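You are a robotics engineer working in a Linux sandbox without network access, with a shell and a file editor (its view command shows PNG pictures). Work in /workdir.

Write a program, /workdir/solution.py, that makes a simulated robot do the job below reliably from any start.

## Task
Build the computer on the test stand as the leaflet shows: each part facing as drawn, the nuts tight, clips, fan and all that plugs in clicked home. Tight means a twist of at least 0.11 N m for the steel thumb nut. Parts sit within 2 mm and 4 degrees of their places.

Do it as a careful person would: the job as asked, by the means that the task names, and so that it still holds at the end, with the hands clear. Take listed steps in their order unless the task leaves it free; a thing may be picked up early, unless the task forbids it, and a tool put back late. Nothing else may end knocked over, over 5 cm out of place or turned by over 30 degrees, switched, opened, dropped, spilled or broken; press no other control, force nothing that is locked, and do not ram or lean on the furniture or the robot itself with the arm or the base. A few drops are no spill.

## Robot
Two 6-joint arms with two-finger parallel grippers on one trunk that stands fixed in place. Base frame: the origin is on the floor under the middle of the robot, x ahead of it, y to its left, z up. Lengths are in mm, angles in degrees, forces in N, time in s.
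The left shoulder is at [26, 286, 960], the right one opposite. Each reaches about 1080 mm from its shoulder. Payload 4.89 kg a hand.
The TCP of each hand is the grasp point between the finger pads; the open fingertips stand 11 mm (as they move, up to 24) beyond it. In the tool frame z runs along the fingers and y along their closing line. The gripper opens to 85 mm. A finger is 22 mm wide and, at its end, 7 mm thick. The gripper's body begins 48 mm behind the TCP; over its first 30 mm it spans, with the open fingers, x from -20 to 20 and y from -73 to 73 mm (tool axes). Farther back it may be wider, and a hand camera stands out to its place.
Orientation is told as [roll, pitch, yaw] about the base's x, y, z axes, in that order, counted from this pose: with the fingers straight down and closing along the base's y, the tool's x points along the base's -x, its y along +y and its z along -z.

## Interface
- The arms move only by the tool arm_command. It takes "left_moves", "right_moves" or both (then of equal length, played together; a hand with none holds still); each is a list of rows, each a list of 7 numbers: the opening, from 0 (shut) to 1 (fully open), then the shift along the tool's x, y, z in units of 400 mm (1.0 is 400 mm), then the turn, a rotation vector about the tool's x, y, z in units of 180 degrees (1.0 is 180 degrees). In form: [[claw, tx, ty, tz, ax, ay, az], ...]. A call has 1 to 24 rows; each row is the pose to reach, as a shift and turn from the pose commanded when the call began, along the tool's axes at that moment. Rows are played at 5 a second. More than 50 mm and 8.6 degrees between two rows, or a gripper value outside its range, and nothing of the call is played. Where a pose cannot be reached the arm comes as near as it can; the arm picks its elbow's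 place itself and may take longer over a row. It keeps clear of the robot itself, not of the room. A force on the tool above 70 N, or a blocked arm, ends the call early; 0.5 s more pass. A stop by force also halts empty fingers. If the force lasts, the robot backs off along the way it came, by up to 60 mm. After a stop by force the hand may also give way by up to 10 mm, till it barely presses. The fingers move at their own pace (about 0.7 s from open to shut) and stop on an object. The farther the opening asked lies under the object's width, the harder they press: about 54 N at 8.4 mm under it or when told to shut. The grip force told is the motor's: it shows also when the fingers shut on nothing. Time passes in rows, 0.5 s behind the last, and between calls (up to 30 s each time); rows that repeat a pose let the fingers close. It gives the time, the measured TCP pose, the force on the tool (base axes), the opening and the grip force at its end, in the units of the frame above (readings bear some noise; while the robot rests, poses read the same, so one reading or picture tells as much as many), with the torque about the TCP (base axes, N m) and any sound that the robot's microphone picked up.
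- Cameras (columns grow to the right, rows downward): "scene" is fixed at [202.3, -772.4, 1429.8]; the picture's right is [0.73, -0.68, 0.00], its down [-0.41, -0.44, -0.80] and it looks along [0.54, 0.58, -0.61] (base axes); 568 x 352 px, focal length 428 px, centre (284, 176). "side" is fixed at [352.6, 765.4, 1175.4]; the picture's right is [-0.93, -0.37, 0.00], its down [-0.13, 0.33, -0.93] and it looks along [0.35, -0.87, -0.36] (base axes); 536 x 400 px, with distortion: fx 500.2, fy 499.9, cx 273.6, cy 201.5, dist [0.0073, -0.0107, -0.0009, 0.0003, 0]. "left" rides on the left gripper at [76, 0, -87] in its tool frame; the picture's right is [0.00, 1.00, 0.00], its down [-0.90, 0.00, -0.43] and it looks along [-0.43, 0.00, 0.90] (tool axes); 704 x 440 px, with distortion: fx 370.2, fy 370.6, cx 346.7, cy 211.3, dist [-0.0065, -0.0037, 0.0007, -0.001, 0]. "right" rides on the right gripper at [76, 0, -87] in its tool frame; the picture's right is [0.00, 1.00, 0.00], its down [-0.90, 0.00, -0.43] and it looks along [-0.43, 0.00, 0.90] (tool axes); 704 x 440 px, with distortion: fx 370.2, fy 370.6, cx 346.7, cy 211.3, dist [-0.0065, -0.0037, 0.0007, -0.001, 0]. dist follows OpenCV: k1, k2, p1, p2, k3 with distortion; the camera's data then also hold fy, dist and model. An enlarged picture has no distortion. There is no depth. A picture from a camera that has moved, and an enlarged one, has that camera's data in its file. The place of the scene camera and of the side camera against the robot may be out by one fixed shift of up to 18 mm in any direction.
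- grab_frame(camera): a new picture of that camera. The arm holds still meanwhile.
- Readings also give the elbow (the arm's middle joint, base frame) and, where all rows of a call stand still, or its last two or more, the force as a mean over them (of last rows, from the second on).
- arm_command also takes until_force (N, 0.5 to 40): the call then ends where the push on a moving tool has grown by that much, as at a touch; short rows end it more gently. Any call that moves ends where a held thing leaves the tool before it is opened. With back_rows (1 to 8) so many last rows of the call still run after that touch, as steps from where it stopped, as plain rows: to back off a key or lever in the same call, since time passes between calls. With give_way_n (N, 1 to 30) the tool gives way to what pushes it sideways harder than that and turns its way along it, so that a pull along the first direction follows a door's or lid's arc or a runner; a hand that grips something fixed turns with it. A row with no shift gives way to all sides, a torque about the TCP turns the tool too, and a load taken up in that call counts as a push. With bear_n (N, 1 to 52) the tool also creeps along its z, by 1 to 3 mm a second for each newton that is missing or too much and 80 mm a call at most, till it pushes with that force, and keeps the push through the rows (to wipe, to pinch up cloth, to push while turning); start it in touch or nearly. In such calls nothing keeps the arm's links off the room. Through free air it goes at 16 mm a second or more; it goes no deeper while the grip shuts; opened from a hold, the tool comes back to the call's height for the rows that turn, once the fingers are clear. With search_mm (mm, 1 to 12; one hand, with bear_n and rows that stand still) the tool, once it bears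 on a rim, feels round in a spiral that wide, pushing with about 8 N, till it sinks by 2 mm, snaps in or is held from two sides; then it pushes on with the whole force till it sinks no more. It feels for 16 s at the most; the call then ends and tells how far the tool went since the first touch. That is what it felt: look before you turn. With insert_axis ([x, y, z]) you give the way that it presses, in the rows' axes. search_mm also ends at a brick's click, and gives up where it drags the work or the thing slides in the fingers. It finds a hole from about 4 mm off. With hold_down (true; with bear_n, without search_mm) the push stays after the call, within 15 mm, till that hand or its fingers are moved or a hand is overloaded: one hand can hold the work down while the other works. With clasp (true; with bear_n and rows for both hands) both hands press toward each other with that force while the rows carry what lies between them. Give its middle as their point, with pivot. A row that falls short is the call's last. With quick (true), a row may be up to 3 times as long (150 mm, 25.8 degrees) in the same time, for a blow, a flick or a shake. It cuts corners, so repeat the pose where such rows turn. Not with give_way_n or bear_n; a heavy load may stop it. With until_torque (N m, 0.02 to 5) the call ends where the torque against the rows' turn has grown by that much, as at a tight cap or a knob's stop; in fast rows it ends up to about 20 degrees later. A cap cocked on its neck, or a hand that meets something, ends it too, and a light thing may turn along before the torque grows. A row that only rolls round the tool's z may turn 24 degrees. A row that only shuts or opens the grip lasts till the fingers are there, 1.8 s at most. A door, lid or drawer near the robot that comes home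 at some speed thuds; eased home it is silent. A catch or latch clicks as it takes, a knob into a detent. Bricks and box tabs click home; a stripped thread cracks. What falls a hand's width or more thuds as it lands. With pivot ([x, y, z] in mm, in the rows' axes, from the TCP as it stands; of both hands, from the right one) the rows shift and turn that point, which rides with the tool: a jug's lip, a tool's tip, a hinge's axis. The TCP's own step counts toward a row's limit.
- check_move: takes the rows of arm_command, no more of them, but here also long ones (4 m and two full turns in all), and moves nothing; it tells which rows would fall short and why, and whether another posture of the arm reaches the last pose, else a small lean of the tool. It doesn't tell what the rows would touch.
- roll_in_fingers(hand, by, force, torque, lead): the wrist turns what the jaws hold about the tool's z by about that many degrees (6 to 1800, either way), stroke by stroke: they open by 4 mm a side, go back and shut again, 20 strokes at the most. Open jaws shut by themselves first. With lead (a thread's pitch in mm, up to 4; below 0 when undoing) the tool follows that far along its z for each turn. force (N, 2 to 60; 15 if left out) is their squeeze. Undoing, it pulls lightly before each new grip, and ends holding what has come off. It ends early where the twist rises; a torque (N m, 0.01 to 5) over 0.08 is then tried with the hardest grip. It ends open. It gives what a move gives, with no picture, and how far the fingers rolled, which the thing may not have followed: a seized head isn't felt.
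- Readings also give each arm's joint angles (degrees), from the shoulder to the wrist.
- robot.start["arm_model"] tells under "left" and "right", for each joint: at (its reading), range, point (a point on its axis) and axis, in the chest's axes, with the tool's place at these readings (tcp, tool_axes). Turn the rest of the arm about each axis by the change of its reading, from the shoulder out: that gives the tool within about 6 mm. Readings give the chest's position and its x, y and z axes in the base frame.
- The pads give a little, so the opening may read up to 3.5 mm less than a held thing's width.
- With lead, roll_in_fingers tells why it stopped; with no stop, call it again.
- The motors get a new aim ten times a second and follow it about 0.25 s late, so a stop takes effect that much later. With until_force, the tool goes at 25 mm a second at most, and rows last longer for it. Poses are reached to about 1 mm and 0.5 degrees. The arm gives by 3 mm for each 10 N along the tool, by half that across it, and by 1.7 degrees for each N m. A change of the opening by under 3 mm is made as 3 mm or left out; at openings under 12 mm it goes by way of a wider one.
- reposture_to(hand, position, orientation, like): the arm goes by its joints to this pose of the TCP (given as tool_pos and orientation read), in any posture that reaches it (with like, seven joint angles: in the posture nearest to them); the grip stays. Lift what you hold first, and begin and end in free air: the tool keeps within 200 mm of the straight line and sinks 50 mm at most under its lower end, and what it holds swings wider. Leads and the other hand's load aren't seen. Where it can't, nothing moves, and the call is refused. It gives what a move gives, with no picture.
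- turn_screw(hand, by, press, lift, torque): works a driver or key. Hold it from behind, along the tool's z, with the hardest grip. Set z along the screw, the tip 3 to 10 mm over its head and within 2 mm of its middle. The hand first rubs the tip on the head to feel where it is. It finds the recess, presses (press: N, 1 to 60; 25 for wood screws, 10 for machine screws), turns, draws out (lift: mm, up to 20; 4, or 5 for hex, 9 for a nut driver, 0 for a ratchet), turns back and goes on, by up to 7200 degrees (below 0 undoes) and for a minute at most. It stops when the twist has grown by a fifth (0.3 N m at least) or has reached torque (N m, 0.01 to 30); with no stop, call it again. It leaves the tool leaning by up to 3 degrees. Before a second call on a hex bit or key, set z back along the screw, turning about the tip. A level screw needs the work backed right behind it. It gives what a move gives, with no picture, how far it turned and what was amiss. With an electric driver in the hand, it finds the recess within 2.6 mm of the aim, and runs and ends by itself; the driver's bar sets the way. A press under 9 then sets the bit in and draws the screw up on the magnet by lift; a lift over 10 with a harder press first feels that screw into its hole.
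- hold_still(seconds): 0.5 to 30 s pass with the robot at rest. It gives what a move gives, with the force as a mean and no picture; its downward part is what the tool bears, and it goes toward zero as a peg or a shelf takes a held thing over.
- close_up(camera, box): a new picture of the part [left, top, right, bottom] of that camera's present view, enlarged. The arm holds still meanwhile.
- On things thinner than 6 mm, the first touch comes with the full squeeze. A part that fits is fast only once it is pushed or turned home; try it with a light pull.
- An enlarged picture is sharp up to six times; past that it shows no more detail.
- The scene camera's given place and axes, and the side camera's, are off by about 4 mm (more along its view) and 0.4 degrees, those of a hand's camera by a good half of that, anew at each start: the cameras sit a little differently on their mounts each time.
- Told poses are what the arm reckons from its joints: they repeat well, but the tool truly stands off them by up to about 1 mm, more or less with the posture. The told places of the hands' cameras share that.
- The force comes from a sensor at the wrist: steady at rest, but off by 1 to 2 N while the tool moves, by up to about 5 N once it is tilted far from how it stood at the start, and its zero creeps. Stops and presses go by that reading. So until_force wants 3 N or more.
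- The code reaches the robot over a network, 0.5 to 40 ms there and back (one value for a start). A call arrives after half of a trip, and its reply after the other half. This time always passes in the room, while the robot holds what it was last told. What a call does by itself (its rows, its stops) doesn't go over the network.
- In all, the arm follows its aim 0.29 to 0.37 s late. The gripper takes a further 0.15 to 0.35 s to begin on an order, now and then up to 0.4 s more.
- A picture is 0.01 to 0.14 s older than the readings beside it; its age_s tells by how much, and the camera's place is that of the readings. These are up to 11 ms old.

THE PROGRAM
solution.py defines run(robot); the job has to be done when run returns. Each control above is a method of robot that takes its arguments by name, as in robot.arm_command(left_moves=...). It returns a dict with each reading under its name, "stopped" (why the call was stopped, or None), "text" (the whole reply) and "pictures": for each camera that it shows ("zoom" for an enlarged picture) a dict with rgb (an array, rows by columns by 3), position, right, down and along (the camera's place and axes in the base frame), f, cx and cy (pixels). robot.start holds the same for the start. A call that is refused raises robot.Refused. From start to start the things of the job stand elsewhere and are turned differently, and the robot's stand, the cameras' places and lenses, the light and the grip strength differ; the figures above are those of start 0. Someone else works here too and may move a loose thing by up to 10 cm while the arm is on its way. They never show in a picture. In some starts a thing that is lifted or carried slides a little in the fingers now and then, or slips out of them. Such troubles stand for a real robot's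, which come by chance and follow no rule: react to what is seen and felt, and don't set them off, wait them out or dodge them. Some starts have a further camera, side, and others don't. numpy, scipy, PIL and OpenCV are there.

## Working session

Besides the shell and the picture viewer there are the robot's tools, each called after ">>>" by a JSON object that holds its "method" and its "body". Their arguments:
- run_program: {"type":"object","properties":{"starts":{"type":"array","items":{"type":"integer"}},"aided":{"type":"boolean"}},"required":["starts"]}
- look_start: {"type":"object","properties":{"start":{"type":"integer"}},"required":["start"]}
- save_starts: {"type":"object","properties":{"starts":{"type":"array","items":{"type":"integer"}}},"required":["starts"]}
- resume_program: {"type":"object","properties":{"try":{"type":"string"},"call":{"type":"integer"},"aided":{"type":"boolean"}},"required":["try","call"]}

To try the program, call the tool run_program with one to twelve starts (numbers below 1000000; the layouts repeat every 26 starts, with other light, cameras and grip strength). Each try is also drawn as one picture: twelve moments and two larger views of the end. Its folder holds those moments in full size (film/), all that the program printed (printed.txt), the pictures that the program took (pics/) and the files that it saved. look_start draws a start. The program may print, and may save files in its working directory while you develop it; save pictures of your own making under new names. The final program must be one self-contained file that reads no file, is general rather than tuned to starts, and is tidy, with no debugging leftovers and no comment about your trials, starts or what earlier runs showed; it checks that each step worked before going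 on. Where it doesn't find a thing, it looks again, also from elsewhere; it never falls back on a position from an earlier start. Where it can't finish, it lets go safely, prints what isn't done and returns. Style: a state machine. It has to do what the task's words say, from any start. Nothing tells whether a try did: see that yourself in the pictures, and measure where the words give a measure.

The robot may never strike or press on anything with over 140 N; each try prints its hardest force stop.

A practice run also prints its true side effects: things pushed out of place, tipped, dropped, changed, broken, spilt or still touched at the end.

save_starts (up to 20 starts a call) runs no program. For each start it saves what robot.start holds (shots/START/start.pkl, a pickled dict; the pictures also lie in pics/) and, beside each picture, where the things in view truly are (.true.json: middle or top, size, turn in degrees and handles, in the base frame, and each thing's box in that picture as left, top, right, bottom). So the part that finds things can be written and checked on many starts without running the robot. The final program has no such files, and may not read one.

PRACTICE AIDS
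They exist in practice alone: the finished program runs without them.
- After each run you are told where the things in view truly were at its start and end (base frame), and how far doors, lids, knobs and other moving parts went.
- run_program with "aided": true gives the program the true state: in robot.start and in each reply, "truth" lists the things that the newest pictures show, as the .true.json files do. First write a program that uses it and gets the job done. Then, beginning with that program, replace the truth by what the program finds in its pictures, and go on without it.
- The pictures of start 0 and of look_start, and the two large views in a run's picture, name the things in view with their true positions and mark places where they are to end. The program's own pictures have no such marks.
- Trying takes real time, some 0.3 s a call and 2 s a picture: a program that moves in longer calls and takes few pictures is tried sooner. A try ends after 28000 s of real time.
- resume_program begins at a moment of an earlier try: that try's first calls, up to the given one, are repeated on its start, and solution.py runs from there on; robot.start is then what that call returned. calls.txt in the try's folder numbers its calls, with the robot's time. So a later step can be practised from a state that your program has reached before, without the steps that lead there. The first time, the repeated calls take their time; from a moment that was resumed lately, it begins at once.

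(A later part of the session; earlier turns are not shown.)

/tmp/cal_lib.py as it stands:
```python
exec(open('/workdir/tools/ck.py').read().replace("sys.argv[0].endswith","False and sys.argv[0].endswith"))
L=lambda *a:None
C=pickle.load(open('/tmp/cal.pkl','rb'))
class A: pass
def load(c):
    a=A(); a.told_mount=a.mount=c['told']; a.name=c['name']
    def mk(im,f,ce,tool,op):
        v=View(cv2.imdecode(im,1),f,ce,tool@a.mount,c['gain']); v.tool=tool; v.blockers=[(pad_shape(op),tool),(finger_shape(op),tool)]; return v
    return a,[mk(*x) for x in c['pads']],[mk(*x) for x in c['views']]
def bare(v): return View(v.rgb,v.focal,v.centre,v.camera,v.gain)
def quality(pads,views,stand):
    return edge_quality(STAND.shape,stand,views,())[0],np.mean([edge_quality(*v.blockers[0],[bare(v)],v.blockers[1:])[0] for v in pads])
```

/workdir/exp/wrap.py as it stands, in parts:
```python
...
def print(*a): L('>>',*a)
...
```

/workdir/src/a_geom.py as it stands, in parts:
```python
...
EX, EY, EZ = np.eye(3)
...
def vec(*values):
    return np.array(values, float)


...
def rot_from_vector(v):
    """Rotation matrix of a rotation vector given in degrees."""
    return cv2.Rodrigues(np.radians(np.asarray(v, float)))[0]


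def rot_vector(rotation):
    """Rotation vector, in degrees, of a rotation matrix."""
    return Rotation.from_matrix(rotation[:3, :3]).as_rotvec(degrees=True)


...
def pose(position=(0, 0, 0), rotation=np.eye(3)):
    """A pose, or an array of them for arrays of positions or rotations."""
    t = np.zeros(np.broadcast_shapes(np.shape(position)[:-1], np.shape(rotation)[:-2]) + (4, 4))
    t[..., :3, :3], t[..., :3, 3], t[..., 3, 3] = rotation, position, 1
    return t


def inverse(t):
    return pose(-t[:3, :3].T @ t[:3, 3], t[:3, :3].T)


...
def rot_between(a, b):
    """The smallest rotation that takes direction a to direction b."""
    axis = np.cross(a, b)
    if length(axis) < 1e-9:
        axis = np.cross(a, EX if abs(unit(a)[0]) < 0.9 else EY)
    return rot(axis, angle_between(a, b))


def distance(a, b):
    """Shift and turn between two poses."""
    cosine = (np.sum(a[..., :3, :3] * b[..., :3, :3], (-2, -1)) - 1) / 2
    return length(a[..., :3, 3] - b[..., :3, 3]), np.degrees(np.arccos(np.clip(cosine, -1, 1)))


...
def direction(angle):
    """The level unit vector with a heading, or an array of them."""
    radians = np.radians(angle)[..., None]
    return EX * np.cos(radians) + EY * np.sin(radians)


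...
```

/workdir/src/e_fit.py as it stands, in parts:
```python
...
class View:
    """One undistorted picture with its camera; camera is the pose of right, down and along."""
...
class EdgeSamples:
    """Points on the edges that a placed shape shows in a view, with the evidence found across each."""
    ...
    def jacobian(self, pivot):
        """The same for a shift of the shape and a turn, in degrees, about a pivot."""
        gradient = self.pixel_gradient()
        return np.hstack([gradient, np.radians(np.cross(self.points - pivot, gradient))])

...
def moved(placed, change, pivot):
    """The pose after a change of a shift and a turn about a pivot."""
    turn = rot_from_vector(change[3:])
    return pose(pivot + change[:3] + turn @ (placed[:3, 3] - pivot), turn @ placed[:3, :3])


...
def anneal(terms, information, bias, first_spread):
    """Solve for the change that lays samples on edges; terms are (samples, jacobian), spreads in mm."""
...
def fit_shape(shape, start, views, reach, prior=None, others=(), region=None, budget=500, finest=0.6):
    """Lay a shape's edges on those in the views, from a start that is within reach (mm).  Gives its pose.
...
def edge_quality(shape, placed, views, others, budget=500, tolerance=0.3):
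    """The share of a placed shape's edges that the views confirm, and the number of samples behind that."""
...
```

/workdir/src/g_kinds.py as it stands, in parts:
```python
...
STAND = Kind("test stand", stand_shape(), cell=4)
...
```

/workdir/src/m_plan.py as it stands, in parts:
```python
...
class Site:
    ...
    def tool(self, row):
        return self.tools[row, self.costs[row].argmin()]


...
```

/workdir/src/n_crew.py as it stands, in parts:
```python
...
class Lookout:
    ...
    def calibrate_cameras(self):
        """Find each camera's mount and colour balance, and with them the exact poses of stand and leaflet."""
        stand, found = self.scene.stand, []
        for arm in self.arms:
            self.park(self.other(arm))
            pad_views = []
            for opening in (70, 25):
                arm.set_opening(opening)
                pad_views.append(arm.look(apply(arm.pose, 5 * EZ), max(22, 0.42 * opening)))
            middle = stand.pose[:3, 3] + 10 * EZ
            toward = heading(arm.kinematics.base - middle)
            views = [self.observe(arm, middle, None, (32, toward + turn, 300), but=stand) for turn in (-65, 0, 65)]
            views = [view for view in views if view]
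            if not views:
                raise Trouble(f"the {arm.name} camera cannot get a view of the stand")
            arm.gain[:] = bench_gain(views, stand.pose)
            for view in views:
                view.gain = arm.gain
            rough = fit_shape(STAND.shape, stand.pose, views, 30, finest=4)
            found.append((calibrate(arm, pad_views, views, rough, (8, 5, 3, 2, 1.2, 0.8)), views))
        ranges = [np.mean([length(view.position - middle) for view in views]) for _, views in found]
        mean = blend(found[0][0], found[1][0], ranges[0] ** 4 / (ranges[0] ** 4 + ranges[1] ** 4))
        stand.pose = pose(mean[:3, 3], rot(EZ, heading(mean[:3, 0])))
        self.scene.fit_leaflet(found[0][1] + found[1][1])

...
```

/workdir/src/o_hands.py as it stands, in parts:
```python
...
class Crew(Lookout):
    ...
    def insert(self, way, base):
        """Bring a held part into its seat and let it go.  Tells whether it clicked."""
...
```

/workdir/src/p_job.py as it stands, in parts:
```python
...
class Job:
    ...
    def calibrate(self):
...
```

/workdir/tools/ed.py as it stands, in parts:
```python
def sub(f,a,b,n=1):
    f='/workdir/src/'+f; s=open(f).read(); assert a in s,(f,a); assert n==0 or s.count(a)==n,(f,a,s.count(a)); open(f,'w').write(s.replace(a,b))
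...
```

```bash
cd /workdir; cat src/p_job.py; cat exp/wrap.py | sed -n 55,75p
```

```text
# ----------------------------------------------------------------------------
# The job, as a state machine.
# ----------------------------------------------------------------------------

MOST_SETBACKS = 24
MOST_INSERTIONS = 3
MOST_FALSE_FINDS = 3

# Ever wider searches of the whole bench: the views' tilt and turn, and the shift of their places.
SEARCHES = [(22, 60, 50), (22, -60, -50), (38, 0, 75)]
# Pairs of views of the place where a thing was lost: their tilt, their turn to either side, and their range.
LOOKS = [(18, 70, 290), (36, 30, 230), (30, 125, 230)]


class State(enum.Enum):
    CALIBRATE = enum.auto()
    SURVEY = enum.auto()
    CHOOSE = enum.auto()
    SEARCH = enum.auto()
    LOCATE = enum.auto()
    NUDGE = enum.auto()
    PICK = enum.auto()
    CARRY = enum.auto()
    PASS_OVER = enum.auto()
    PUT_DOWN = enum.auto()
    INSERT = enum.auto()
    PRESS = enum.auto()
    TIGHTEN = enum.auto()
    CHECK = enum.auto()
    RECOVER = enum.auto()
    FINISH = enum.auto()
    DONE = enum.auto()


class Job:
    """Goes through the leaflet's steps.  Each state is the method of its name and gives the next state."""

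    def __init__(self, robot):
        self.robot = robot
        self.arms = [Arm(robot, "left"), Arm(robot, "right")]
        self.crew = self.scene = None
        self.step = 0
        self.thing = self.way = None
        self.hints = []
        self.aside = self.clicked = self.unseated = False
        self.setbacks = self.searches = self.insertions = self.presses = 0

    def run(self, state=State.CALIBRATE):
        while state is not State.DONE:
            try:
                state = getattr(self, state.name.lower())()
            except (Trouble, self.robot.Refused) as trouble:
                print(f"{state.name.lower()}: {trouble}")
                self.setbacks += 1
                state = State.DONE if state is State.FINISH else State.FINISH if self.setbacks > MOST_SETBACKS else State.RECOVER

    @property
    def kind(self):
        return STEPS[self.step][0]

    @property
    def base(self):
        """What the present step's part goes onto."""
        return self.scene.stand if self.kind is BOARD else self.scene.of_kind(BOARD)[0]

    @property
    def seat(self):
        return self.base.pose @ STEPS[self.step][1]

    @property
    def hint(self):
        """The next look that is due for a missing thing, as (kind, place, look)."""
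        return next((hint for hint in self.hints if self.scene.missing(hint[0])), None)

    def _hint_at(self, kind, place, looks):
        self.hints[:0] = [(kind, (*place[:2], self.scene.level + 6), look) for look in LOOKS[:looks]]

    def _found_again(self, thing):
        """Whether a close look confirms a thing; the longer the search, the less is asked.  Failed grasps raise doubts."""
        doubts = len(thing.failed_grasps) - 2
        spent = doubts >= 0 and thing.score < SURE + 0.03 * doubts
        return not spent and self.crew.locate(thing, CRISP - 0.06 * self.searches)

    def _lose(self, thing, fall=None):
        """Forget a thing that is not where it seemed to be, or that fell at some place, and look for it round there."""
        self.scene.things.remove(thing)
        if fall is None:
            self.scene.false_sightings.append((thing.kind, thing.centre))
            self._hint_at(thing.kind, thing.centre, len(LOOKS) if thing.score >= SURE else int(len(self.scene.false_sightings) < 5))
        else:
            self._hint_at(thing.kind, fall, len(LOOKS))
        self.thing = None
        return State.CHOOSE

    def _enters_seat(self, sideways, height, turn):
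        """Whether the part stands in its seat so that a push may take it home."""
        return sideways < 2.5 and turn < 10 and height < self.kind.entry

    def _unseat(self):
        """Take the part that failed in its seat for a loose thing again."""
        self.thing.seat, self.thing.exact, self.presses, self.unseated = None, False, 0, True
        raise Trouble(f"the {self.kind.name} is not in its seat")

    def calibrate(self):
        stand = look_for_stand(self.arms, vec(-40, -5, 30) + 12 * (self.setbacks % 3 - 1) * bool(self.setbacks))
        if stand is None:
            raise Trouble("the test stand is not in sight")
        self.scene = Scene(stand)
        crew = Crew(self.arms, self.scene)
        crew.calibrate_cameras()
        self.crew = crew
        return State.SURVEY

    def survey(self):
        middle = self.scene.stand.pose[:3, 3] + 10 * EZ
        sights = self.crew.survey(0, 0, 0) + self.crew.sweep([middle], 30, 0, 255)
        self.scene.discover(sights, [BOARD] + FIXTURES + PARTS[1:])
        self.scene.discover(sights, PARTS, True)
        self.scene.find_pedestal(sights)
        return State.CHOOSE

    def choose(self):
        """Pick the thing to deal with: all parts have to be known, and the seat free, before the mainboard covers the stand."""
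        if self.step == len(STEPS) or self.setbacks > MOST_SETBACKS:
            return State.FINISH
        loose = [thing for thing in self.scene.things if thing.loose]
        wanted = PARTS if self.kind is BOARD and self.searches < 2 else [self.kind]
        parts = [thing for thing in loose if thing.kind is self.kind]
        doubtful = [thing for thing in loose if thing.score < SURE and not thing.exact and thing.kind in wanted]
        if doubtful:
            self.thing = doubtful[0]
            return State.CHOOSE if self._found_again(self.thing) else self._lose(self.thing)
        if self.hint or not parts or (wanted is PARTS and any(self.scene.missing(kind) for kind in PARTS)):
            return State.SEARCH
        part = min(parts, key=lambda thing: length(thing.centre - self.seat[:3, 3])
                   + 200 * (len(thing.failed_grasps) + thing.stuck + (thing.score < SURE)))
        low, high = self.kind.shape.low - 14, self.kind.shape.high + 14
        floor = self.base.pose[2, 3] - self.seat[2, 3]
        room = Boxes.at([((low[0], high[0]), (low[1], high[1]), (floor + 1, high[2] + 40))], self.seat)
        self.thing = (self.scene.loose_in(room, part) + [part])[0]
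        self.aside = self.thing is not part
        return State.LOCATE

    def search(self):
        """Look for missing things round the last hint; with none, or after false finds, over the whole bench from ever new sides."""
        lost, misled = None, len(self.scene.false_sightings) >= MOST_FALSE_FINDS and self.searches < len(SEARCHES)
        if self.hint and not misled:
            lost, place, (tilt, turn, range_mm) = self.hints.pop(self.hints.index(self.hint))
            sights = [sight for side in (turn, -turn) for sight in self.crew.sweep([vec(*place)], tilt, side, range_mm)]
        elif self.searches < len(SEARCHES):
            sights = self.crew.survey(*SEARCHES[self.searches])
            self.searches += 1
            self.scene.false_sightings.clear()
        else:
            print(f"no {self.kind.name} was found")
            return State.FINISH
        self.scene.discover(sights, FIXTURES + PARTS, True, lost)
        return State.CHOOSE

    def locate(self):
        """Find the chosen thing exactly, and a way to take it up; what lies on it or too near goes aside first."""
        thing, planner = self.thing, self.crew.planner
        planner.pressed = self.setbacks >= 8
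        if not self._found_again(thing):
            self.setbacks += thing.score >= SURE
            return self._lose(thing)
        lies_in_seat = thing.kind is self.kind and self._enters_seat(*self.kind.offset(thing.pose, self.seat))
        if lies_in_seat and not (self.unseated or self.kind.clicks):
            thing.pose = thing.seat = self.seat
            self.way, self.clicked = None, False
            return State.CHECK
        cover = self.scene.lying_on(thing)
        if not cover:
            self.way = None if self.aside else planner.way_to_turn(thing) or planner.way_to_seat(thing, self.seat)
            self.way = self.way or planner.way_aside(thing)
            if self.way:
                return State.PICK if self.way.grasp else State.NUDGE
            thing.stuck = True
        self.setbacks += 1
        self.thing, self.aside = cover or self.scene.nearest_loose(thing), True
        if not self.thing or self.setbacks > MOST_SETBACKS:
            raise Trouble(f"no hand gets at the {thing.kind.name}")
        return State.LOCATE

    def nudge(self):
        """Move the thing with the fingertips; unless it shows at its new place, it is looked for where it lay."""
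        self.setbacks += 1
        lain = self.thing.pose
        self.crew.nudge(self.way, self.thing)
        if not self.crew.locate(self.thing, CRISP):
            self.thing.pose = lain
        self.scene.unstick()
        return State.CHOOSE

    def pick(self):
        self.unseated = False
        self.crew.pick(self.way)
        self.insertions, self.hints = 0, []
        return State.CARRY

    def carry(self):
        """Decide where the held thing goes: into its seat, to the other hand, or down on the bench."""
        arm, planner = self.crew.holder, self.crew.planner
        if self.aside or self.insertions >= MOST_INSERTIONS:
            self.way = planner.way_down(arm, arm.grasp, self.thing.pose, None if self.aside else self.seat)
        else:
            self.way = planner.way_on(arm, self.seat)
        if not self.way:
            raise Trouble(f"there is no free spot for the {self.thing.kind.name}")
        return State.INSERT if self.way.seats else State.PUT_DOWN if self.way.arm is arm else State.PASS_OVER

    def pass_over(self):
        self.insertions += 1
        self.crew.pass_over(self.way)
        self.insertions -= 1
        return State.CARRY

    def put_down(self):
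        self.crew.put_down(self.way)
        self.setbacks += not self.aside
        self.scene.unstick()
        return State.CHOOSE

    def insert(self):
        self.insertions += 1
        if self.kind is BOARD:
            self._hint_at(REST, self.thing.centre, 1)
        self.clicked = self.crew.insert(self.way, self.base)
        self.thing.pose = self.thing.seat = self.seat
        return State.TIGHTEN if self.kind is NUT else State.CHECK

    def press(self):
        self.presses += 1
        self.clicked = self.crew.press(self.thing, self.base)
        self.way = None
        return State.CHECK

    def tighten(self):
        """A nut that does not get tight is taken to be upside down."""
        self.presses += 1
        self.way = self.crew.tighten(self.thing, self.base)
        self.clicked = self.way is not None
        if not self.clicked:
            self.thing.pose = spun(NUT, self.thing.pose, rot(EY, 180))
            return self._unseat()
        return State.CHECK

    def check(self):
        """See that the part sits in its seat, from where the hand is and, in doubt, from two sides."""
        needs_click = (self.kind.clicks or self.kind is NUT) and not self.clicked
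        for arm in (self.way.arm, None) if self.way else (None,):
            sideways, height, turn = self.crew.seat_error(self.thing, self.base, arm)
            home = sideways < 1.6 and height < (2.5 if self.clicked and self.kind.clicks else 1.2) and turn < 3
            if home:
                break
        felt_on_stud = self.kind is NUT and self.clicked
        home = home or (felt_on_stud and (height < 1.2 or (np.isinf(height) and self.presses >= 2)))
        if home and (not needs_click or (self.presses >= 2 and height < 0.5 and self.kind is not NUT)):
            print(f"{self.kind.name} fitted")
            self.step += 1
            self.thing = None
            self.setbacks = self.searches = self.presses = 0
            self.scene.unstick()
            self.scene.false_sightings.clear()
            return State.CHOOSE
        latched_askew = self.kind.clicks and self.clicked and height < 1
        enters = felt_on_stud or (self._enters_seat(sideways, height, turn) and not latched_askew)
        if enters and self.presses < (6 if self.kind is NUT else 3):
            return State.TIGHTEN if self.kind is NUT else State.PRESS
        return self._unseat()

    def recover(self):
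        """Get the hands clear and find out what they hold."""
        if not self.crew:
            return State.CALIBRATE
        for arm in sorted(self.arms, key=lambda arm: bool(arm.grasp)):
            arm.aim = arm.pose
            if arm.grasp:
                arm.draw_back(EZ, 10 + arm.grasp.thing.kind.entry)
            elif arm.asked < FULL_OPENING:
                arm.let_go(min(max(arm.asked, arm.opening + 6), FULL_OPENING))
        arm = self.crew.holder
        if arm and self.crew.still_holds(arm):
            return State.CARRY
        if arm:
            place, arm.grasp = apply(arm.held_pose, self.thing.kind.shape.centre), None
            return self._lose(self.thing, place)
        if self.thing and self.thing.seat is not None:
            self.way, self.clicked = None, self.clicked and self.kind is not NUT
            return State.CHECK
        return State.CHOOSE if len(self.scene.things) > 2 else State.SURVEY

    def finish(self):
        """Lay down what is still held, take the hands clear and tell what is not done."""
        if self.step < len(STEPS):
            print("not done: " + ", ".join(kind.name for kind, _ in STEPS[self.step:]))
        arm = self.crew and self.crew.holder
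        if arm:
            self.crew.lay_off(arm)
        for arm in self.arms if self.crew else ():
            self.crew.park(arm)
        return State.DONE


def run(robot):
    Job(robot).run()
    return f"{np.round(thing.centre-t['centre'],1)} tilt {t.get('tilt')}" if c else ''
def a_reloc(r,x,sc,thing,views,*a):
    L('  relocate',thing.kind.name,r,f'{thing.score:.2f}',loc(thing.pose),'moved',np.round(thing.centre-x,1),'err',true_err(thing)); shot('loc_'+thing.kind.name,views,[thing.body])
hook(Scene,"relocate",a_reloc,lambda sc,t,v,*a:t.centre)
def a_disc(r,x,sc,sights,kinds,*a):
    L('  discovered',[(t.kind.name,round(float(t.score),2),np.round(sc.local(t.centre)).astype(int).tolist()) for t in sc.things if t not in x],'missing',[k.name for k in PARTS if sc.missing(k)])
    if len(sights)<4 and sights: shot('search',[s[0] for s in sights],[t.body for t in sc.things if t not in x])
hook(Scene,'discover',a_disc,lambda sc,*a:list(sc.things))
hook(Scene,'fit_leaflet',lambda r,x,sc,v:L('  stand',show(sc.stand.pose),'leaflet',loc(sc.leaflet.pose)))
hook(globals(),'calibrate',lambda r,x,arm,p,s,*a:L('  calib',arm.name,len(s),show(inverse(arm.told_mount)@arm.mount),'stand',show(r),'gain',np.round(arm.gain*100)))
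def a_held(r,x,tool,grasp,views,others):
    L('  held',len(views),f'{r[0]:.2f}','change in tool',np.r_[(inverse(tool)@r[1])[:3,3]-grasp.hold[:3,3]],rot_vector(inverse(tool)@r[1]@inverse(grasp.hold))); shot('held_'+grasp.thing.kind.name,views,[(grasp.thing.kind.shape,r[1])]+list(others))
hook(Crew,'_fit_held',a_held)
hook(Lookout,'register',lambda r,x,c,view,base,point,held=():L('  register',np.round(apply(r,point)-point,1),rot_vector(r)))
hook(Lookout,'observe',lambda r,x,c,arm,*a,**k:r or L('  NO VIEW',arm.name))
def b_bear(p,*a): D.bear=p.goal
def a_bear(r,x,p,*a): D.bear=None; r is None or L('  seek',r)
hook(Push,'bear',a_bear,b_bear); hook(Push,'seek',a_bear,b_bear); D.bear=None
def b_slide(p,*a): old=D.bear; D.bear=p.goal; return old
def a_slide(r,x,p,*a): D.bear=x
hook(Push,'slide',a_slide,b_slide)
```

```bash
cd /workdir; cp -r src old/src_ctx22a; export OMP_NUM_THREADS=1; cat > /tmp/t7.py <<'E'
exec(open('/tmp/cal_lib.py').read())
import time
k=[k for k in C if k.startswith('059') and '112' in k][0]
c=[c for c in C[k] if c['name']=='right'][0]
other=[c for c in C[k] if c['name']=='left'][0]
for sh in [(0,0,0),(3,0,0),(-3,0,0),(0,3,0),(0,-3,0),(0,0,3),(0,0,-3),(2,2,0),(2,-2,0),(-2,2,0),(-2,-2,0)]:
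    a,pads,views=load(c)
    a.mount=a.told_mount@pose(vec(*sh))
    t=time.time()
    s=calibrate(a,pads,views,c['rough'],(8,5,3,2,1.2,0.8))
    m=inverse(a.told_mount)@a.mount
    print(sh,np.round(m[:3,3],2),np.round(rot_vector(m),2),np.round(quality(pads,views,s),2),np.round(distance(s,other['stand']),2),round(time.time()-t,1))
M=[]
for k,cs in C.items():
    for c in cs:
        m=inverse(c['told'])@c['mount']; M.append(np.r_[m[:3,3],rot_vector(m)])
M=np.array(M); print(np.round(M.mean(0),2),np.round(M.std(0),2),np.round(abs(M).max(0),2))
E
python /tmp/t7.py; grep -n "mount" src/j_arm.py src/m_plan.py src/k_travel.py
```

```text
src/j_arm.py:39:        self.told_mount = self.mount = inverse(self.pose) @ camera_pose(picture)
src/j_arm.py:171:            local = apply(inverse(self.pose @ self.mount), point)
src/j_arm.py:177:        self.pose = camera_pose(picture) @ inverse(self.told_mount)
src/j_arm.py:178:        view = View(picture["rgb"], picture["f"], (picture["cx"], picture["cy"]), self.pose @ self.mount, self.gain)
src/k_travel.py:100:    tools = cameras @ inverse(arm.mount)Traceback (most recent call last):
  File "/tmp/t7.py", line 10, in <module>
    s=calibrate(a,pads,views,c['rough'],(8,5,3,2,1.2,0.8))
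  File "/workdir/exp/wrap.py", line 47, in g
    if after: after(r,x,*a,**k)
              ~~~~~^^^^^^^^^^^^
  File "/workdir/exp/wrap.py", line 64, in <lambda>
    hook(globals(),'calibrate',lambda r,x,arm,p,s,*a:L('  calib',arm.name,len(s),show(inverse(arm.told_mount)@arm.mount),'stand',show(r),'gain',np.round(arm.gain*100)))
                                                                                                                                                         ^^^^^^^^
AttributeError: 'A' object has no attribute 'gain'
```

```bash
cd /workdir; export OMP_NUM_THREADS=1; sed -i "s/a.name=c\['name'\]/a.name=c['name']; a.gain=c['gain']/" /tmp/cal_lib.py; python /tmp/t7.py
```

```text
(0, 0, 0) [-0.7  1.8 -0.1] [ 0.7 -0.5  1.2] [0.8 0.3] [1.3 1.4] 0.3
(3, 0, 0) [ 3.  -1.1 -0.3] [ 0.2 -0.9  0.1] [0.8 0.4] [1.3 0.5] 0.3
(-3, 0, 0) [-4.7 -1.2 -0.2] [ 0.2  0.4 -0. ] [0.9 1. ] [1.5 0.1] 0.3
(0, 3, 0) [-1.7  5.3 -0.9] [ 1.2  0.  -0.5] [0.8 0.3] [1.8 0.4] 0.3
(0, -3, 0) [-4.7 -1.2 -0.2] [ 0.2  0.4 -0. ] [0.9 1. ] [1.5 0.1] 0.3
(0, 0, 3) [-0.6  2.2 -0.2] [ 0.8 -0.5  1.2] [0.8 0.3] [1.3 1.4] 0.3
(0, 0, -3) [-1.7  5.3 -0.9] [ 1.2  0.  -0.5] [0.8 0.3] [1.8 0.4] 0.3
(2, 2, 0) [ 3.1 -0.9 -0.2] [ 0.2 -1.   0.3] [0.8 0.4] [1.2 0.8] 0.3
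(2, -2, 0) [ 3.  -1.1 -0.4] [ 0.2 -0.9  0.1] [0.8 0.4] [1.3 0.5] 0.3
(-2, 2, 0) [-4.7 -1.2 -0.2] [ 0.2  0.4 -0. ] [0.9 1. ] [1.5 0.1] 0.3
(-2, -2, 0) [-4.7 -1.2 -0.2] [ 0.2  0.4 -0. ] [0.9 1. ] [1.5 0.1] 0.3
[-0.1  0.4 -0.8 -0.1  0.1 -0. ] [1.6 1.8 2.7 0.2 0.2 0.2] [3.9 4.6 7.5 0.7 0.6 1.2]
```

```bash
cd /workdir; export OMP_NUM_THREADS=1; cat > src/l_calib.py <<'E'


# ----------------------------------------------------------------------------
# Calibrating a hand's camera.
# ----------------------------------------------------------------------------

# Shifts of the told mount that a calibration may begin from: the pads have parallel edges, which can mislead it.
MOUNT_SHIFTS = [vec(0, 0, 0)] + [radius * direction(angle) for radius in (3.5, 7) for angle in range(0, 360, 45)]
PADS_MATCH = 0.85


def unblocked(view):
    """The same view with the own fingers as things to be seen."""
    return View(view.rgb, view.focal, view.centre, view.camera, view.gain)


def fit_mount(arm, pad_views, stand_views, stand):
    """Correct the camera's mount by pictures of the own finger pads and of the stand.  Gives the stand's pose."""
    loose = np.r_[[4.0] * 3, [0.5] * 3, [20.0] * 3, 0.05, 0.05, 5.0]
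    for reach in (8, 5, 3, 2, 1.2, 0.8):
        terms = []
        for view in pad_views + stand_views:
            view.camera = view.tool @ arm.mount
            if view in stand_views:
                samples = EdgeSamples(STAND.shape, stand, view, reach)
            else:
                samples = EdgeSamples(*view.blockers[0], unblocked(view), reach / 2, view.blockers[1:])
            if samples.count > 3:
                of_camera = -samples.jacobian(view.position) @ np.kron(np.eye(2), view.camera[:3, :3])
                terms.append((samples, np.hstack([of_camera, samples.jacobian(stand[:3, 3]) * (view in stand_views)])))
        so_far = inverse(arm.told_mount) @ arm.mount
        lean = rot_vector(rot_between(EZ, stand[:3, 2]))
        bias = -np.r_[so_far[:3, 3], rot_vector(so_far), 0, 0, 0, lean] / loose ** 2
        change = anneal(terms, np.diag(loose ** -2.0), bias, 0.6 * reach)
        arm.mount = arm.mount @ pose(change[:3], rot_from_vector(change[3:6]))
        stand = moved(stand, change[6:], stand[:3, 3])
    return stand


def calibrate(arm, pad_views, stand_views, rough):
    """Find the mount with which the pads lie best on their pictures.  Gives the stand's pose."""
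    results = []
    for shift in MOUNT_SHIFTS:
        arm.mount = arm.told_mount @ pose(shift)
        stand = fit_mount(arm, pad_views, stand_views, rough)
        for view in pad_views:
            view.camera = view.tool @ arm.mount
        match = np.mean([edge_quality(*view.blockers[0], [unblocked(view)], view.blockers[1:])[0] for view in pad_views])
        results.append((match, arm.mount, stand))
        if match >= PADS_MATCH:
            break
    _, arm.mount, stand = max(results, key=lambda result: result[0])
    for view in stand_views:
        view.camera = view.tool @ arm.mount
    return stand
E
grep -n "STAND\b" src/g_kinds.py | head -3; grep -n "def stand_shape" -B2 src/d_models.py; grep -n "def direction" -A4 src/a_geom.py; grep -n "def pose" -A8 src/a_geom.py
python - <<'E'
import sys; sys.path.insert(0,'tools')
from ed import *
sub('n_crew.py',"calibrate(arm, pad_views, views, rough, (8, 5, 3, 2, 1.2, 0.8))","calibrate(arm, pad_views, views, rough)")
E
python tools/build.py exp/wrap.py
cat > /tmp/t8.py <<'E'
exec(open('/tmp/cal_lib.py').read())
import time
rng=np.random.default_rng(1)
n=0;D_=[]
for k,cs in C.items():
    for c in cs:
        a,pads,views=load(c)
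        s=calibrate(a,pads,views,c['rough']); ref=a.mount; sref=s
        d=distance(ref,c['mount'])
        if d[0]>0.2: print('changed',k,c['name'],np.round(d,2))
        for rep in range(2):
            a,pads,views=load(c)
            off=pose(rng.normal(0,3,3),rot_from_vector(rng.normal(0,0.25,3)))
            a.mount=a.told_mount=ref@off
            for v in pads+views: v.camera=v.tool@a.mount
            rough=fit_shape(STAND.shape,c['rough'],views,30,finest=4)
            s=calibrate(a,pads,views,rough)
            for v in pads: v.camera=v.tool@a.mount
            d=distance(a.mount,ref); q=quality(pads,views,s); ds=distance(s,sref)
            D_.append([*d,*ds,*q])
            if d[0]>0.8 or q[1]<0.85: print(k,c['name'],np.round(off[:3,3],1),np.round(d,2),np.round(ds,2),np.round(q,2))
D_=np.array(D_); print(len(D_),np.round(np.percentile(D_,[0,50,90,100],axis=0),2))
E
time python /tmp/t8.py
```

```text
229:STAND = Kind("test stand", stand_shape(), cell=4)
238:LEAFLET_BY_STAND = pose((-5, 122, 0), rot(EX, 59.6))
93-
94-
95:def stand_shape():
128:def direction(angle):
129-    """The level unit vector with a heading, or an array of them."""
130-    radians = np.radians(angle)[..., None]
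131-    return EX * np.cos(radians) + EY * np.sin(radians)
132-
51:def pose(position=(0, 0, 0), rotation=np.eye(3)):
52-    """A pose, or an array of them for arrays of positions or rotations."""
53-    t = np.zeros(np.broadcast_shapes(np.shape(position)[:-1], np.shape(rotation)[:-2]) + (4, 4))
54-    t[..., :3, :3], t[..., :3, 3], t[..., 3, 3] = rotation, position, 1
55-    return t
56-
57-
58-def inverse(t):
59-    return pose(-t[:3, :3].T @ t[:3, 3], t[:3, :3].T)
3538 lines
056_start104 left [-10.6  -6.   -1.6] [3.  0.4] [0.9 0. ] [0.9 0.5]
changed 059_start112 right [5.  1.6]
180 [[0.  0.  0.  0.  0.7 0.5]
 [0.  0.  0.  0.  0.8 1. ]
 [0.  0.  0.  0.  0.9 1. ]
 [3.  0.4 0.9 0.1 0.9 1. ]]
real	2m9.505s
user	2m7.718s
sys	0m0.781s
```

```bash
cd /workdir; cat src/g_kinds.py
```

```text
# ----------------------------------------------------------------------------
# Kinds of things: how they lie, how they can be held, and where they go.
# ----------------------------------------------------------------------------

ROUND = 12
BITES = np.array([2.2, 3.2, 4.5, 5.8, 7.2, 8.6, 10.5, 13.0, 16.0, 20.0, 25.0])
SIDE_STEPS = np.array([-34.0, -26, -19, -13, -8, -5, -2.5, 0, 2.5, 5, 8, 13, 19, 26, 34])


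class Grasps:
    """Tool poses in a part's frame, each with the width held, a cost and the number of its group of likes.

    Exact grasps lay the pads flat on two faces, so that the part keeps its pose as they shut.
    """

    def __init__(self, tools, widths, costs, groups, exact=True):
        self.tools, self.widths, self.costs, self.groups, self.exact = tools, widths, costs, groups, exact

    @staticmethod
    def single(tool, width):
        return Grasps(tool[None], vec(width), vec(0), np.zeros(1, int))

    @staticmethod
    def either_way(rows, exact=True):
        """From rows of (tool, width, cost, what makes it like others), with the hand either way round."""
        groups = {}
        rows = [(tool @ spin, width, cost, groups.setdefault((like, flip), len(groups)))
                for tool, width, cost, like in rows for flip, spin in enumerate(pose(rotation=yaws(2)))]
        return Grasps(*map(np.array, zip(*rows)), exact) if rows else None


def rough_grasps(shape, placed):
    """Pinches across a thing as it lies, with level pads that may stand askew to its sides; or None."""
    points, middle = apply(placed, shape.wire), apply(placed, shape.centre)
    low, high = points[:, 2].min(), points[:, 2].max()
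    sides = [heading(axis) for axis in placed[:3, :3].T if abs(axis[2]) < 0.8]
    shifts = [shift for shift in (0, 5, -5, 11, -11, 18, -18, 28, -28, 40, -40) if abs(shift) < 0.8 * shape.radius]
    rows = []
    for side, skew, lean in itertools.product(sides, (0, 8, -8, 16, -16, 24, -24), range(-50, 51, 10)):
        axes = rot(EZ, side + skew + 90) @ rot(EY, lean) @ FINGERS_DOWN
        for shift, height in itertools.product(shifts, {low + 1.2, max(low + 1.2, high - 7), max(low + 1.2, high - 14)}):
            tips = middle * (1, 1, 0) + shift * direction(side + skew + 90) + EZ * (height + 11 * abs(axes[2, 0]))
            local = (points - tips) @ axes
            maybe, surely = (local[(np.abs(local[:, 0]) < half) & (local[:, 2] < depth)] for half, depth in ((12, 3), (9, -2)))
            if len(surely) < 8:
                continue
            ends = surely[:, 1].min(), surely[:, 1].max()
            contacts = np.array([surely[np.abs(surely[:, 1] - end) < 0.8].mean(0) for end in ends])
            width, doubt = np.ptp(maybe[:, 1]), np.ptp(maybe[:, 1]) - np.ptp(ends)
            slant = length((contacts[1] - contacts[0]) * (1, 0, 1)) / max(np.ptp(ends), 1)
            lever = length((tips + axes @ contacts.mean(0) - middle)[:2])
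            if 8 < width < 78 and doubt < 5 and slant < 0.45:
                tool = pose(tips + axes @ (0, maybe[:, 1].min() + width / 2, -fingertip_reach(width)), axes)
                cost = 8 + abs(skew) / 6 + doubt + 6 * slant + lever / 8 + 8 / -contacts[:, 2].max()
                rows.append((inverse(placed) @ tool, 2.0 * math.ceil(width / 2), cost, (side, skew, lean)))
    return Grasps.either_way(rows, exact=False)


def nudges(shape, placed, on_top):
    """Shut fingertips ready to move a thing that lies over the origin along x: behind it to push, or on its top to drag."""
    points = apply(placed, shape.wire)
    rear, height = points[np.abs(points[:, 1]) < 17, 0].min(), points[:, 2].max()
    farthest = points[length(points[:, :2]).argmax()] * (1, 1, 0)
    rows = []
    for tilt, azimuth, roll in itertools.product((0, 12, 24, 34, 44), range(0, 360, 30), range(0, 180, 30)):
        axes = rot(direction(azimuth), tilt) @ rot(EZ, roll) @ FINGERS_DOWN
        (x_ahead, y_ahead, z_ahead), (x_aside, _, _), (x_up, y_up, z_up) = axes
        lowest_edge, raised = 6 * np.clip(3 * x_up, -1, 1), 11 * abs(x_up) + 9 * abs(y_up)
        overhang = height * max(z_ahead / z_up, 0)
        if on_top:
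            corner = lowest_edge * axes[:, 0] + 6 * np.clip(3 * y_up, -1, 1) * axes[:, 1]
            choices = [((corner + share * farthest) * (1, 1, 0) + (height - 1 + raised) * EZ, 8 + tilt / 4 + 20 * abs(share))
                       for share in (0, 0.35, -0.35)]
        else:
            choices = [(vec(rear - 2.5 - 11 * abs(x_ahead) - 12 * abs(y_ahead) - overhang, lowest_edge * x_aside, 0.5 + raised),
                        8 * (1 - abs(y_ahead)) + 12 * abs(x_up) + overhang / 2)]
        for tips, cost in choices * bool(tilt or not azimuth):
            rows.append((pose(tips - axes[:, 2] * fingertip_reach(0), axes), 0.0, cost, len(rows)))
    return Grasps.either_way(rows, exact=False)


class Grip:
    """Two opposite faces of a part: a box, and the axis along which the fingers close on it.

    spare is a span along z that the fingers leave free for the other hand.
    """

    def __init__(self, axis, xs, ys, zs, cost=0.0, spare=None):
        self.index, self.spans, self.cost = "xyz".index(axis), np.array([xs, ys, zs], float), cost
        self.spare = [(square(40), square(40), spare)] if spare else []
        self.width = float(np.ptp(self.spans[self.index]))

    def _face_points(self):
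        marks = [np.linspace(low, high, 1 if k == self.index else max(2, int((high - low) / 1.5) + 1))
                 for k, (low, high) in enumerate(self.spans)]
        points = np.array(list(itertools.product(*marks)))
        points[:, self.index] = self.spans[self.index].mean()
        return points

    def placements(self, shape, heavy):
        """Ways to lay the pads on the faces, as rows of Grasps without the group's number."""
        closing, middle, points = np.eye(3)[self.index], self.spans.mean(1), self._face_points()
        for angle in range(0, 360, 10):
            axes = frame_zy(rot(closing, angle) @ np.roll(closing, 1), closing)
            across, _, along = ((points - middle) @ axes).T
            for side in SIDE_STEPS:
                under = np.abs(across - side) < 9.5
                if not under.any():
                    continue
                tips = along[under].min() + BITES
                touch = under & (along < tips[:, None] - 0.3)
                share = touch / touch.sum(1, keepdims=True)
                contacts = share @ points
                spread = np.sqrt(np.maximum(share @ length(points) ** 2 - length(contacts) ** 2, 0.1))
                lever = length((contacts - shape.centre) * (1 - closing))
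                costs = (self.cost + 12 / BITES + 10 / spread + ((share @ across - side) / 5) ** 2
                         + lever / (8 if heavy else 25) + 0.1 * np.maximum(tips - along[under].max() - 7, 0))
                for k in np.flatnonzero((costs < 14) & (tips < along[under].max() + 12)):
                    place = middle + axes @ (side, 0, tips[k] - fingertip_reach(self.width))
                    yield pose(place, axes), costs[k], (angle, round(side / 9))

    def room(self, shape, tools):
        """Whether the hand at each tool pose touches the part nowhere but on the two faces."""
        spans = finger_spans(self.width + 5, self.width + 0.7) + body_spans(self.width + 0.7)[:3]
        return Boxes.at(spans, tools).gaps(Boxes.at(list(shape.hull) + self.spare, np.eye(4)), 0.1) > 0


class Kind:
    """What is known of a kind of thing.

    turns is its symmetry about z; ups are the sides that usually lie up, and other_ups those that may after a fall;
    cell is the grain, in mm, at which it is searched; faint makes up for edges that hardly show;
    entry is how deep it goes into its seat, and drop how far short of that the fingers may let it go.
    """

    def __init__(self, name, shape, grips=(), count=1, turns=1, ups=(EZ,), other_ups=(), cell=2, faint=1.0,
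                 entry=6.0, clicks=True, drop=0.0):
        self.name, self.shape, self.grips, self.count, self.turns = name, shape, grips, count, turns
        self.ups, self.other_ups, self.cell, self.faint = ups, other_ups, cell, faint
        self.entry, self.clicks, self.drop = entry, clicks, drop
        self.symmetries = pose(rotation=yaws(turns))

    def grasps(self):
        rows = []
        for number, grip in enumerate(self.grips):
            found = list(grip.placements(self.shape, heavy=self.shape.radius > 100))
            fitting = itertools.compress(found, grip.room(self.shape, np.array([tool for tool, _, _ in found])))
            rows += [(tool, grip.width, cost, (number, like)) for tool, cost, like in fitting]
        return Grasps.either_way(rows)

    def side_up(self, placed):
        """The direction, in its own frame, that is up once the thing has settled from a pose."""
        if self.turns == ROUND and abs(placed[2, 2]) < 0.7:
            return unit(placed[2, :3] * (1, 1, 0))
        sides = [like @ side for like in yaws(self.turns) for side in self.ups + self.other_ups + (-EZ,) * (self.turns == ROUND)]
        return max(sides, key=lambda side: placed[2, :3] @ side)

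    def likelihood(self, placed):
        """Less than 1 for a side up that is rare."""
        if self is NUT:
            return 1.0 if abs(placed[2, 2]) > 0.6 else 0.6
        return 1.0 if self.turns == ROUND or max(placed[2, :3] @ up for up in self.ups) > 0.64 else 0.8

    def offset(self, placed, seat):
        """How a pose stands off a seat: (sideways, height, turn)."""
        shift = placed[:3, 3] - seat[:3, 3]
        turns = angle_between(placed[:3, 2], seat[:3, 2]) if self.turns == ROUND else distance(placed @ self.symmetries, seat)[1]
        return length(shift[:2]), shift[2], np.min(turns)

    def equals(self, placed):
        """All poses that mean the same; a round thing is first rolled so that its y axis is level."""
        if self.turns == ROUND and abs(placed[2, 2]) < 0.97:
            placed = pose(placed[:3, 3], frame_zy(placed[:3, 2], np.cross(EZ, placed[:3, 2])))
        return placed @ self.symmetries


def card_kind(name, shape, plug, thickness_grips):
    ends, top = (shape.low[0], shape.high[0]), shape.high[2] - 0.2
    grips = thickness_grips + [Grip("z", square(plug), square(2), (0, top), 1.5)]
    if ends[1] - ends[0] < 78:
        grips.append(Grip("x", ends, square(2), (6.1, top), 0.5))
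    return Kind(name, shape, grips, ups=(EY, EZ), other_ups=(-EY,))


BOARD = Kind("mainboard", board_shape(), [Grip(axis, about(25, 22.1), about(-13, 22), (3, 17.2)) for axis in "xy"],
             cell=4, entry=10.1, clicks=False)
NUT = Kind("thumb nut", nut_shape(), [Grip("y", square(3), square(16), (0, 10)), Grip("z", square(12), square(12), (0, 10), 4)],
           count=4, turns=ROUND, other_ups=(EX,), cell=1, entry=7.7, clicks=False, drop=3.5)
PROCESSOR = Kind("processor", processor_shape(), [Grip("x", square(37.5), square(33), (0, 2.4)),
                                                  Grip("y", square(33), square(37.5), (0, 2.4)),
                                                  Grip("x", square(33.1), square(33), (1.7, 4.6), 3),
                                                  Grip("y", square(33), square(33.1), (1.7, 4.6), 3)],
                 other_ups=(-EZ,), faint=1.7, entry=3.5, clicks=False, drop=1.5)
STICK = Kind("storage stick", stick_shape(), [Grip("y", square(80), square(22.1), (0, 9.7)),
                                              Grip("x", square(80), square(22.1), (0, 6.9), 4)],
             other_ups=(-EZ, EY, -EY), entry=3.6)
COOLER = Kind("cooler", cooler_shape(), [Grip("y", square(58), square(58.1), (3, 32)),
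                                         Grip("x", square(58.1), square(58), (6.7, 32), 0.5)],
              turns=2, other_ups=(-EZ, EY), entry=16.0, clicks=False)
CLIP = Kind("cooler clip", clip_shape(), [Grip("y", square(1), square(13), (0, 33)), Grip("z", square(8), square(8), (0, 34), 3)],
            count=2, turns=ROUND, ups=(EX,), other_ups=(EZ, -EZ), entry=12.9)
FAN = Kind("fan", fan_shape(), [Grip("y", square(50), square(50.1), (0, 15))], turns=4, other_ups=(-EZ, EX), entry=4.1)
MEMORY = Kind("memory module", memory_shape(), [Grip("x", square(6.35), square(133), (5.9, 31)),
                                                Grip("z", square(2), square(133), (0, 31), 3)],
              count=2, other_ups=(EX, -EX), faint=1.5, entry=15.5)
POWER = Kind("power module", power_shape(), [Grip("y", (-4, 2), square(52.2), (6.1, 38)),
                                             Grip("x", (-3.1, 4.95), square(44), (15, 35)),
                                             Grip("z", (-3.1, -1.1), square(50), (0, 38), 2)],
             ups=(EX,), other_ups=(-EX, EZ))
NETWORK = card_kind("network card", network_shape(), 26, [Grip("y", (-33, 35), square(2), (33.6, 43.5)),
                                                          Grip("y", (-14, 35), (-2.6, 1), (10, 43.5), 1.5)])
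GRAPHICS = card_kind("graphics card", graphics_shape(), 80, [Grip("y", (-55, 56), (-5.1, 1), (10, 53.2)),
                                                             Grip("y", (-13, 29), (-12, 1), (10, 51.6))])
DIAGNOSTIC = card_kind("diagnostic card", diagnostic_shape(), 40, [Grip("y", (-33, -1), square(2), (10, 39.5)),
                                                                   Grip("y", (0, 26), (-5, 1), (17.7, 35.4))])
BEEPER = Kind("beeper", beeper_shape(), [Grip("y", square(1), square(12.5), (6.1, 17.4)),
                                         Grip("y", square(1), square(12.5), (6.1, 8.7), -4, spare=(10.5, 18)),
                                         Grip("y", square(1), square(12.5), (12.7, 17.4), -3, spare=(0, 12.7)),
                                         Grip("z", square(4), square(4), (0, 17.4), 3)],
              turns=ROUND, ups=(EX,), other_ups=(EZ, -EZ), cell=1)
CELL = Kind("coin cell", cell_shape(), [Grip("y", square(14), square(4.4), about(19.7, 14)),
                                        Grip("x", square(14.1), square(6.1), (5.7, 10.3)),
                                        Grip("x", square(20.8), square(4), about(19.7, 2.5))],
            turns=2, other_ups=(EY, unit(vec(1, 0, 0.25))), cell=1, faint=1.2)

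STAND = Kind("test stand", stand_shape(), cell=4)
RACK = Kind("rack", rack_shape(), cell=4)
BLOCK = Kind("block", block_shape(), cell=4)
REST = Kind("board rest", rest_shape(), turns=2, cell=4)
PEDESTAL = Kind("pedestal", pedestal_shape(), turns=4)
LEAFLET = Kind("leaflet", leaflet_shape())

FIXTURES = [RACK, BLOCK, REST]
PARTS = [BOARD, GRAPHICS, NETWORK, DIAGNOSTIC, COOLER, FAN, MEMORY, POWER, STICK, PROCESSOR, CLIP, CELL, BEEPER, NUT]
LEAFLET_BY_STAND = pose((-5, 122, 0), rot(EX, 59.6))

# The leaflet's steps, each with its seat: the mainboard's in the stand's frame, all others in the board's.
STEPS = [(kind, pose((*place, height))) for kind, places, height in (
    (BOARD, [(0, 0)], 18 + BOARD_THICKNESS), (NUT, BOARD_HOLES, 0.0), (PROCESSOR, [PROCESSOR_AT], 3.9), (STICK, [STICK_AT], 1.8),
    (COOLER, [PROCESSOR_AT], 8.95), (CLIP, STUDS_AT, 15.05), (FAN, [PROCESSOR_AT], 41.0), (MEMORY, MEMORY_AT, 0.6),
    (POWER, [POWER_AT], 0.6), (NETWORK, [NETWORK_AT], 0.6), (GRAPHICS, [GRAPHICS_AT], 0.6), (DIAGNOSTIC, [DIAGNOSTIC_AT], 0.6),
    (BEEPER, [BEEPER_AT], 0.6), (CELL, [CELL_AT], 0.8)) for place in places]
```

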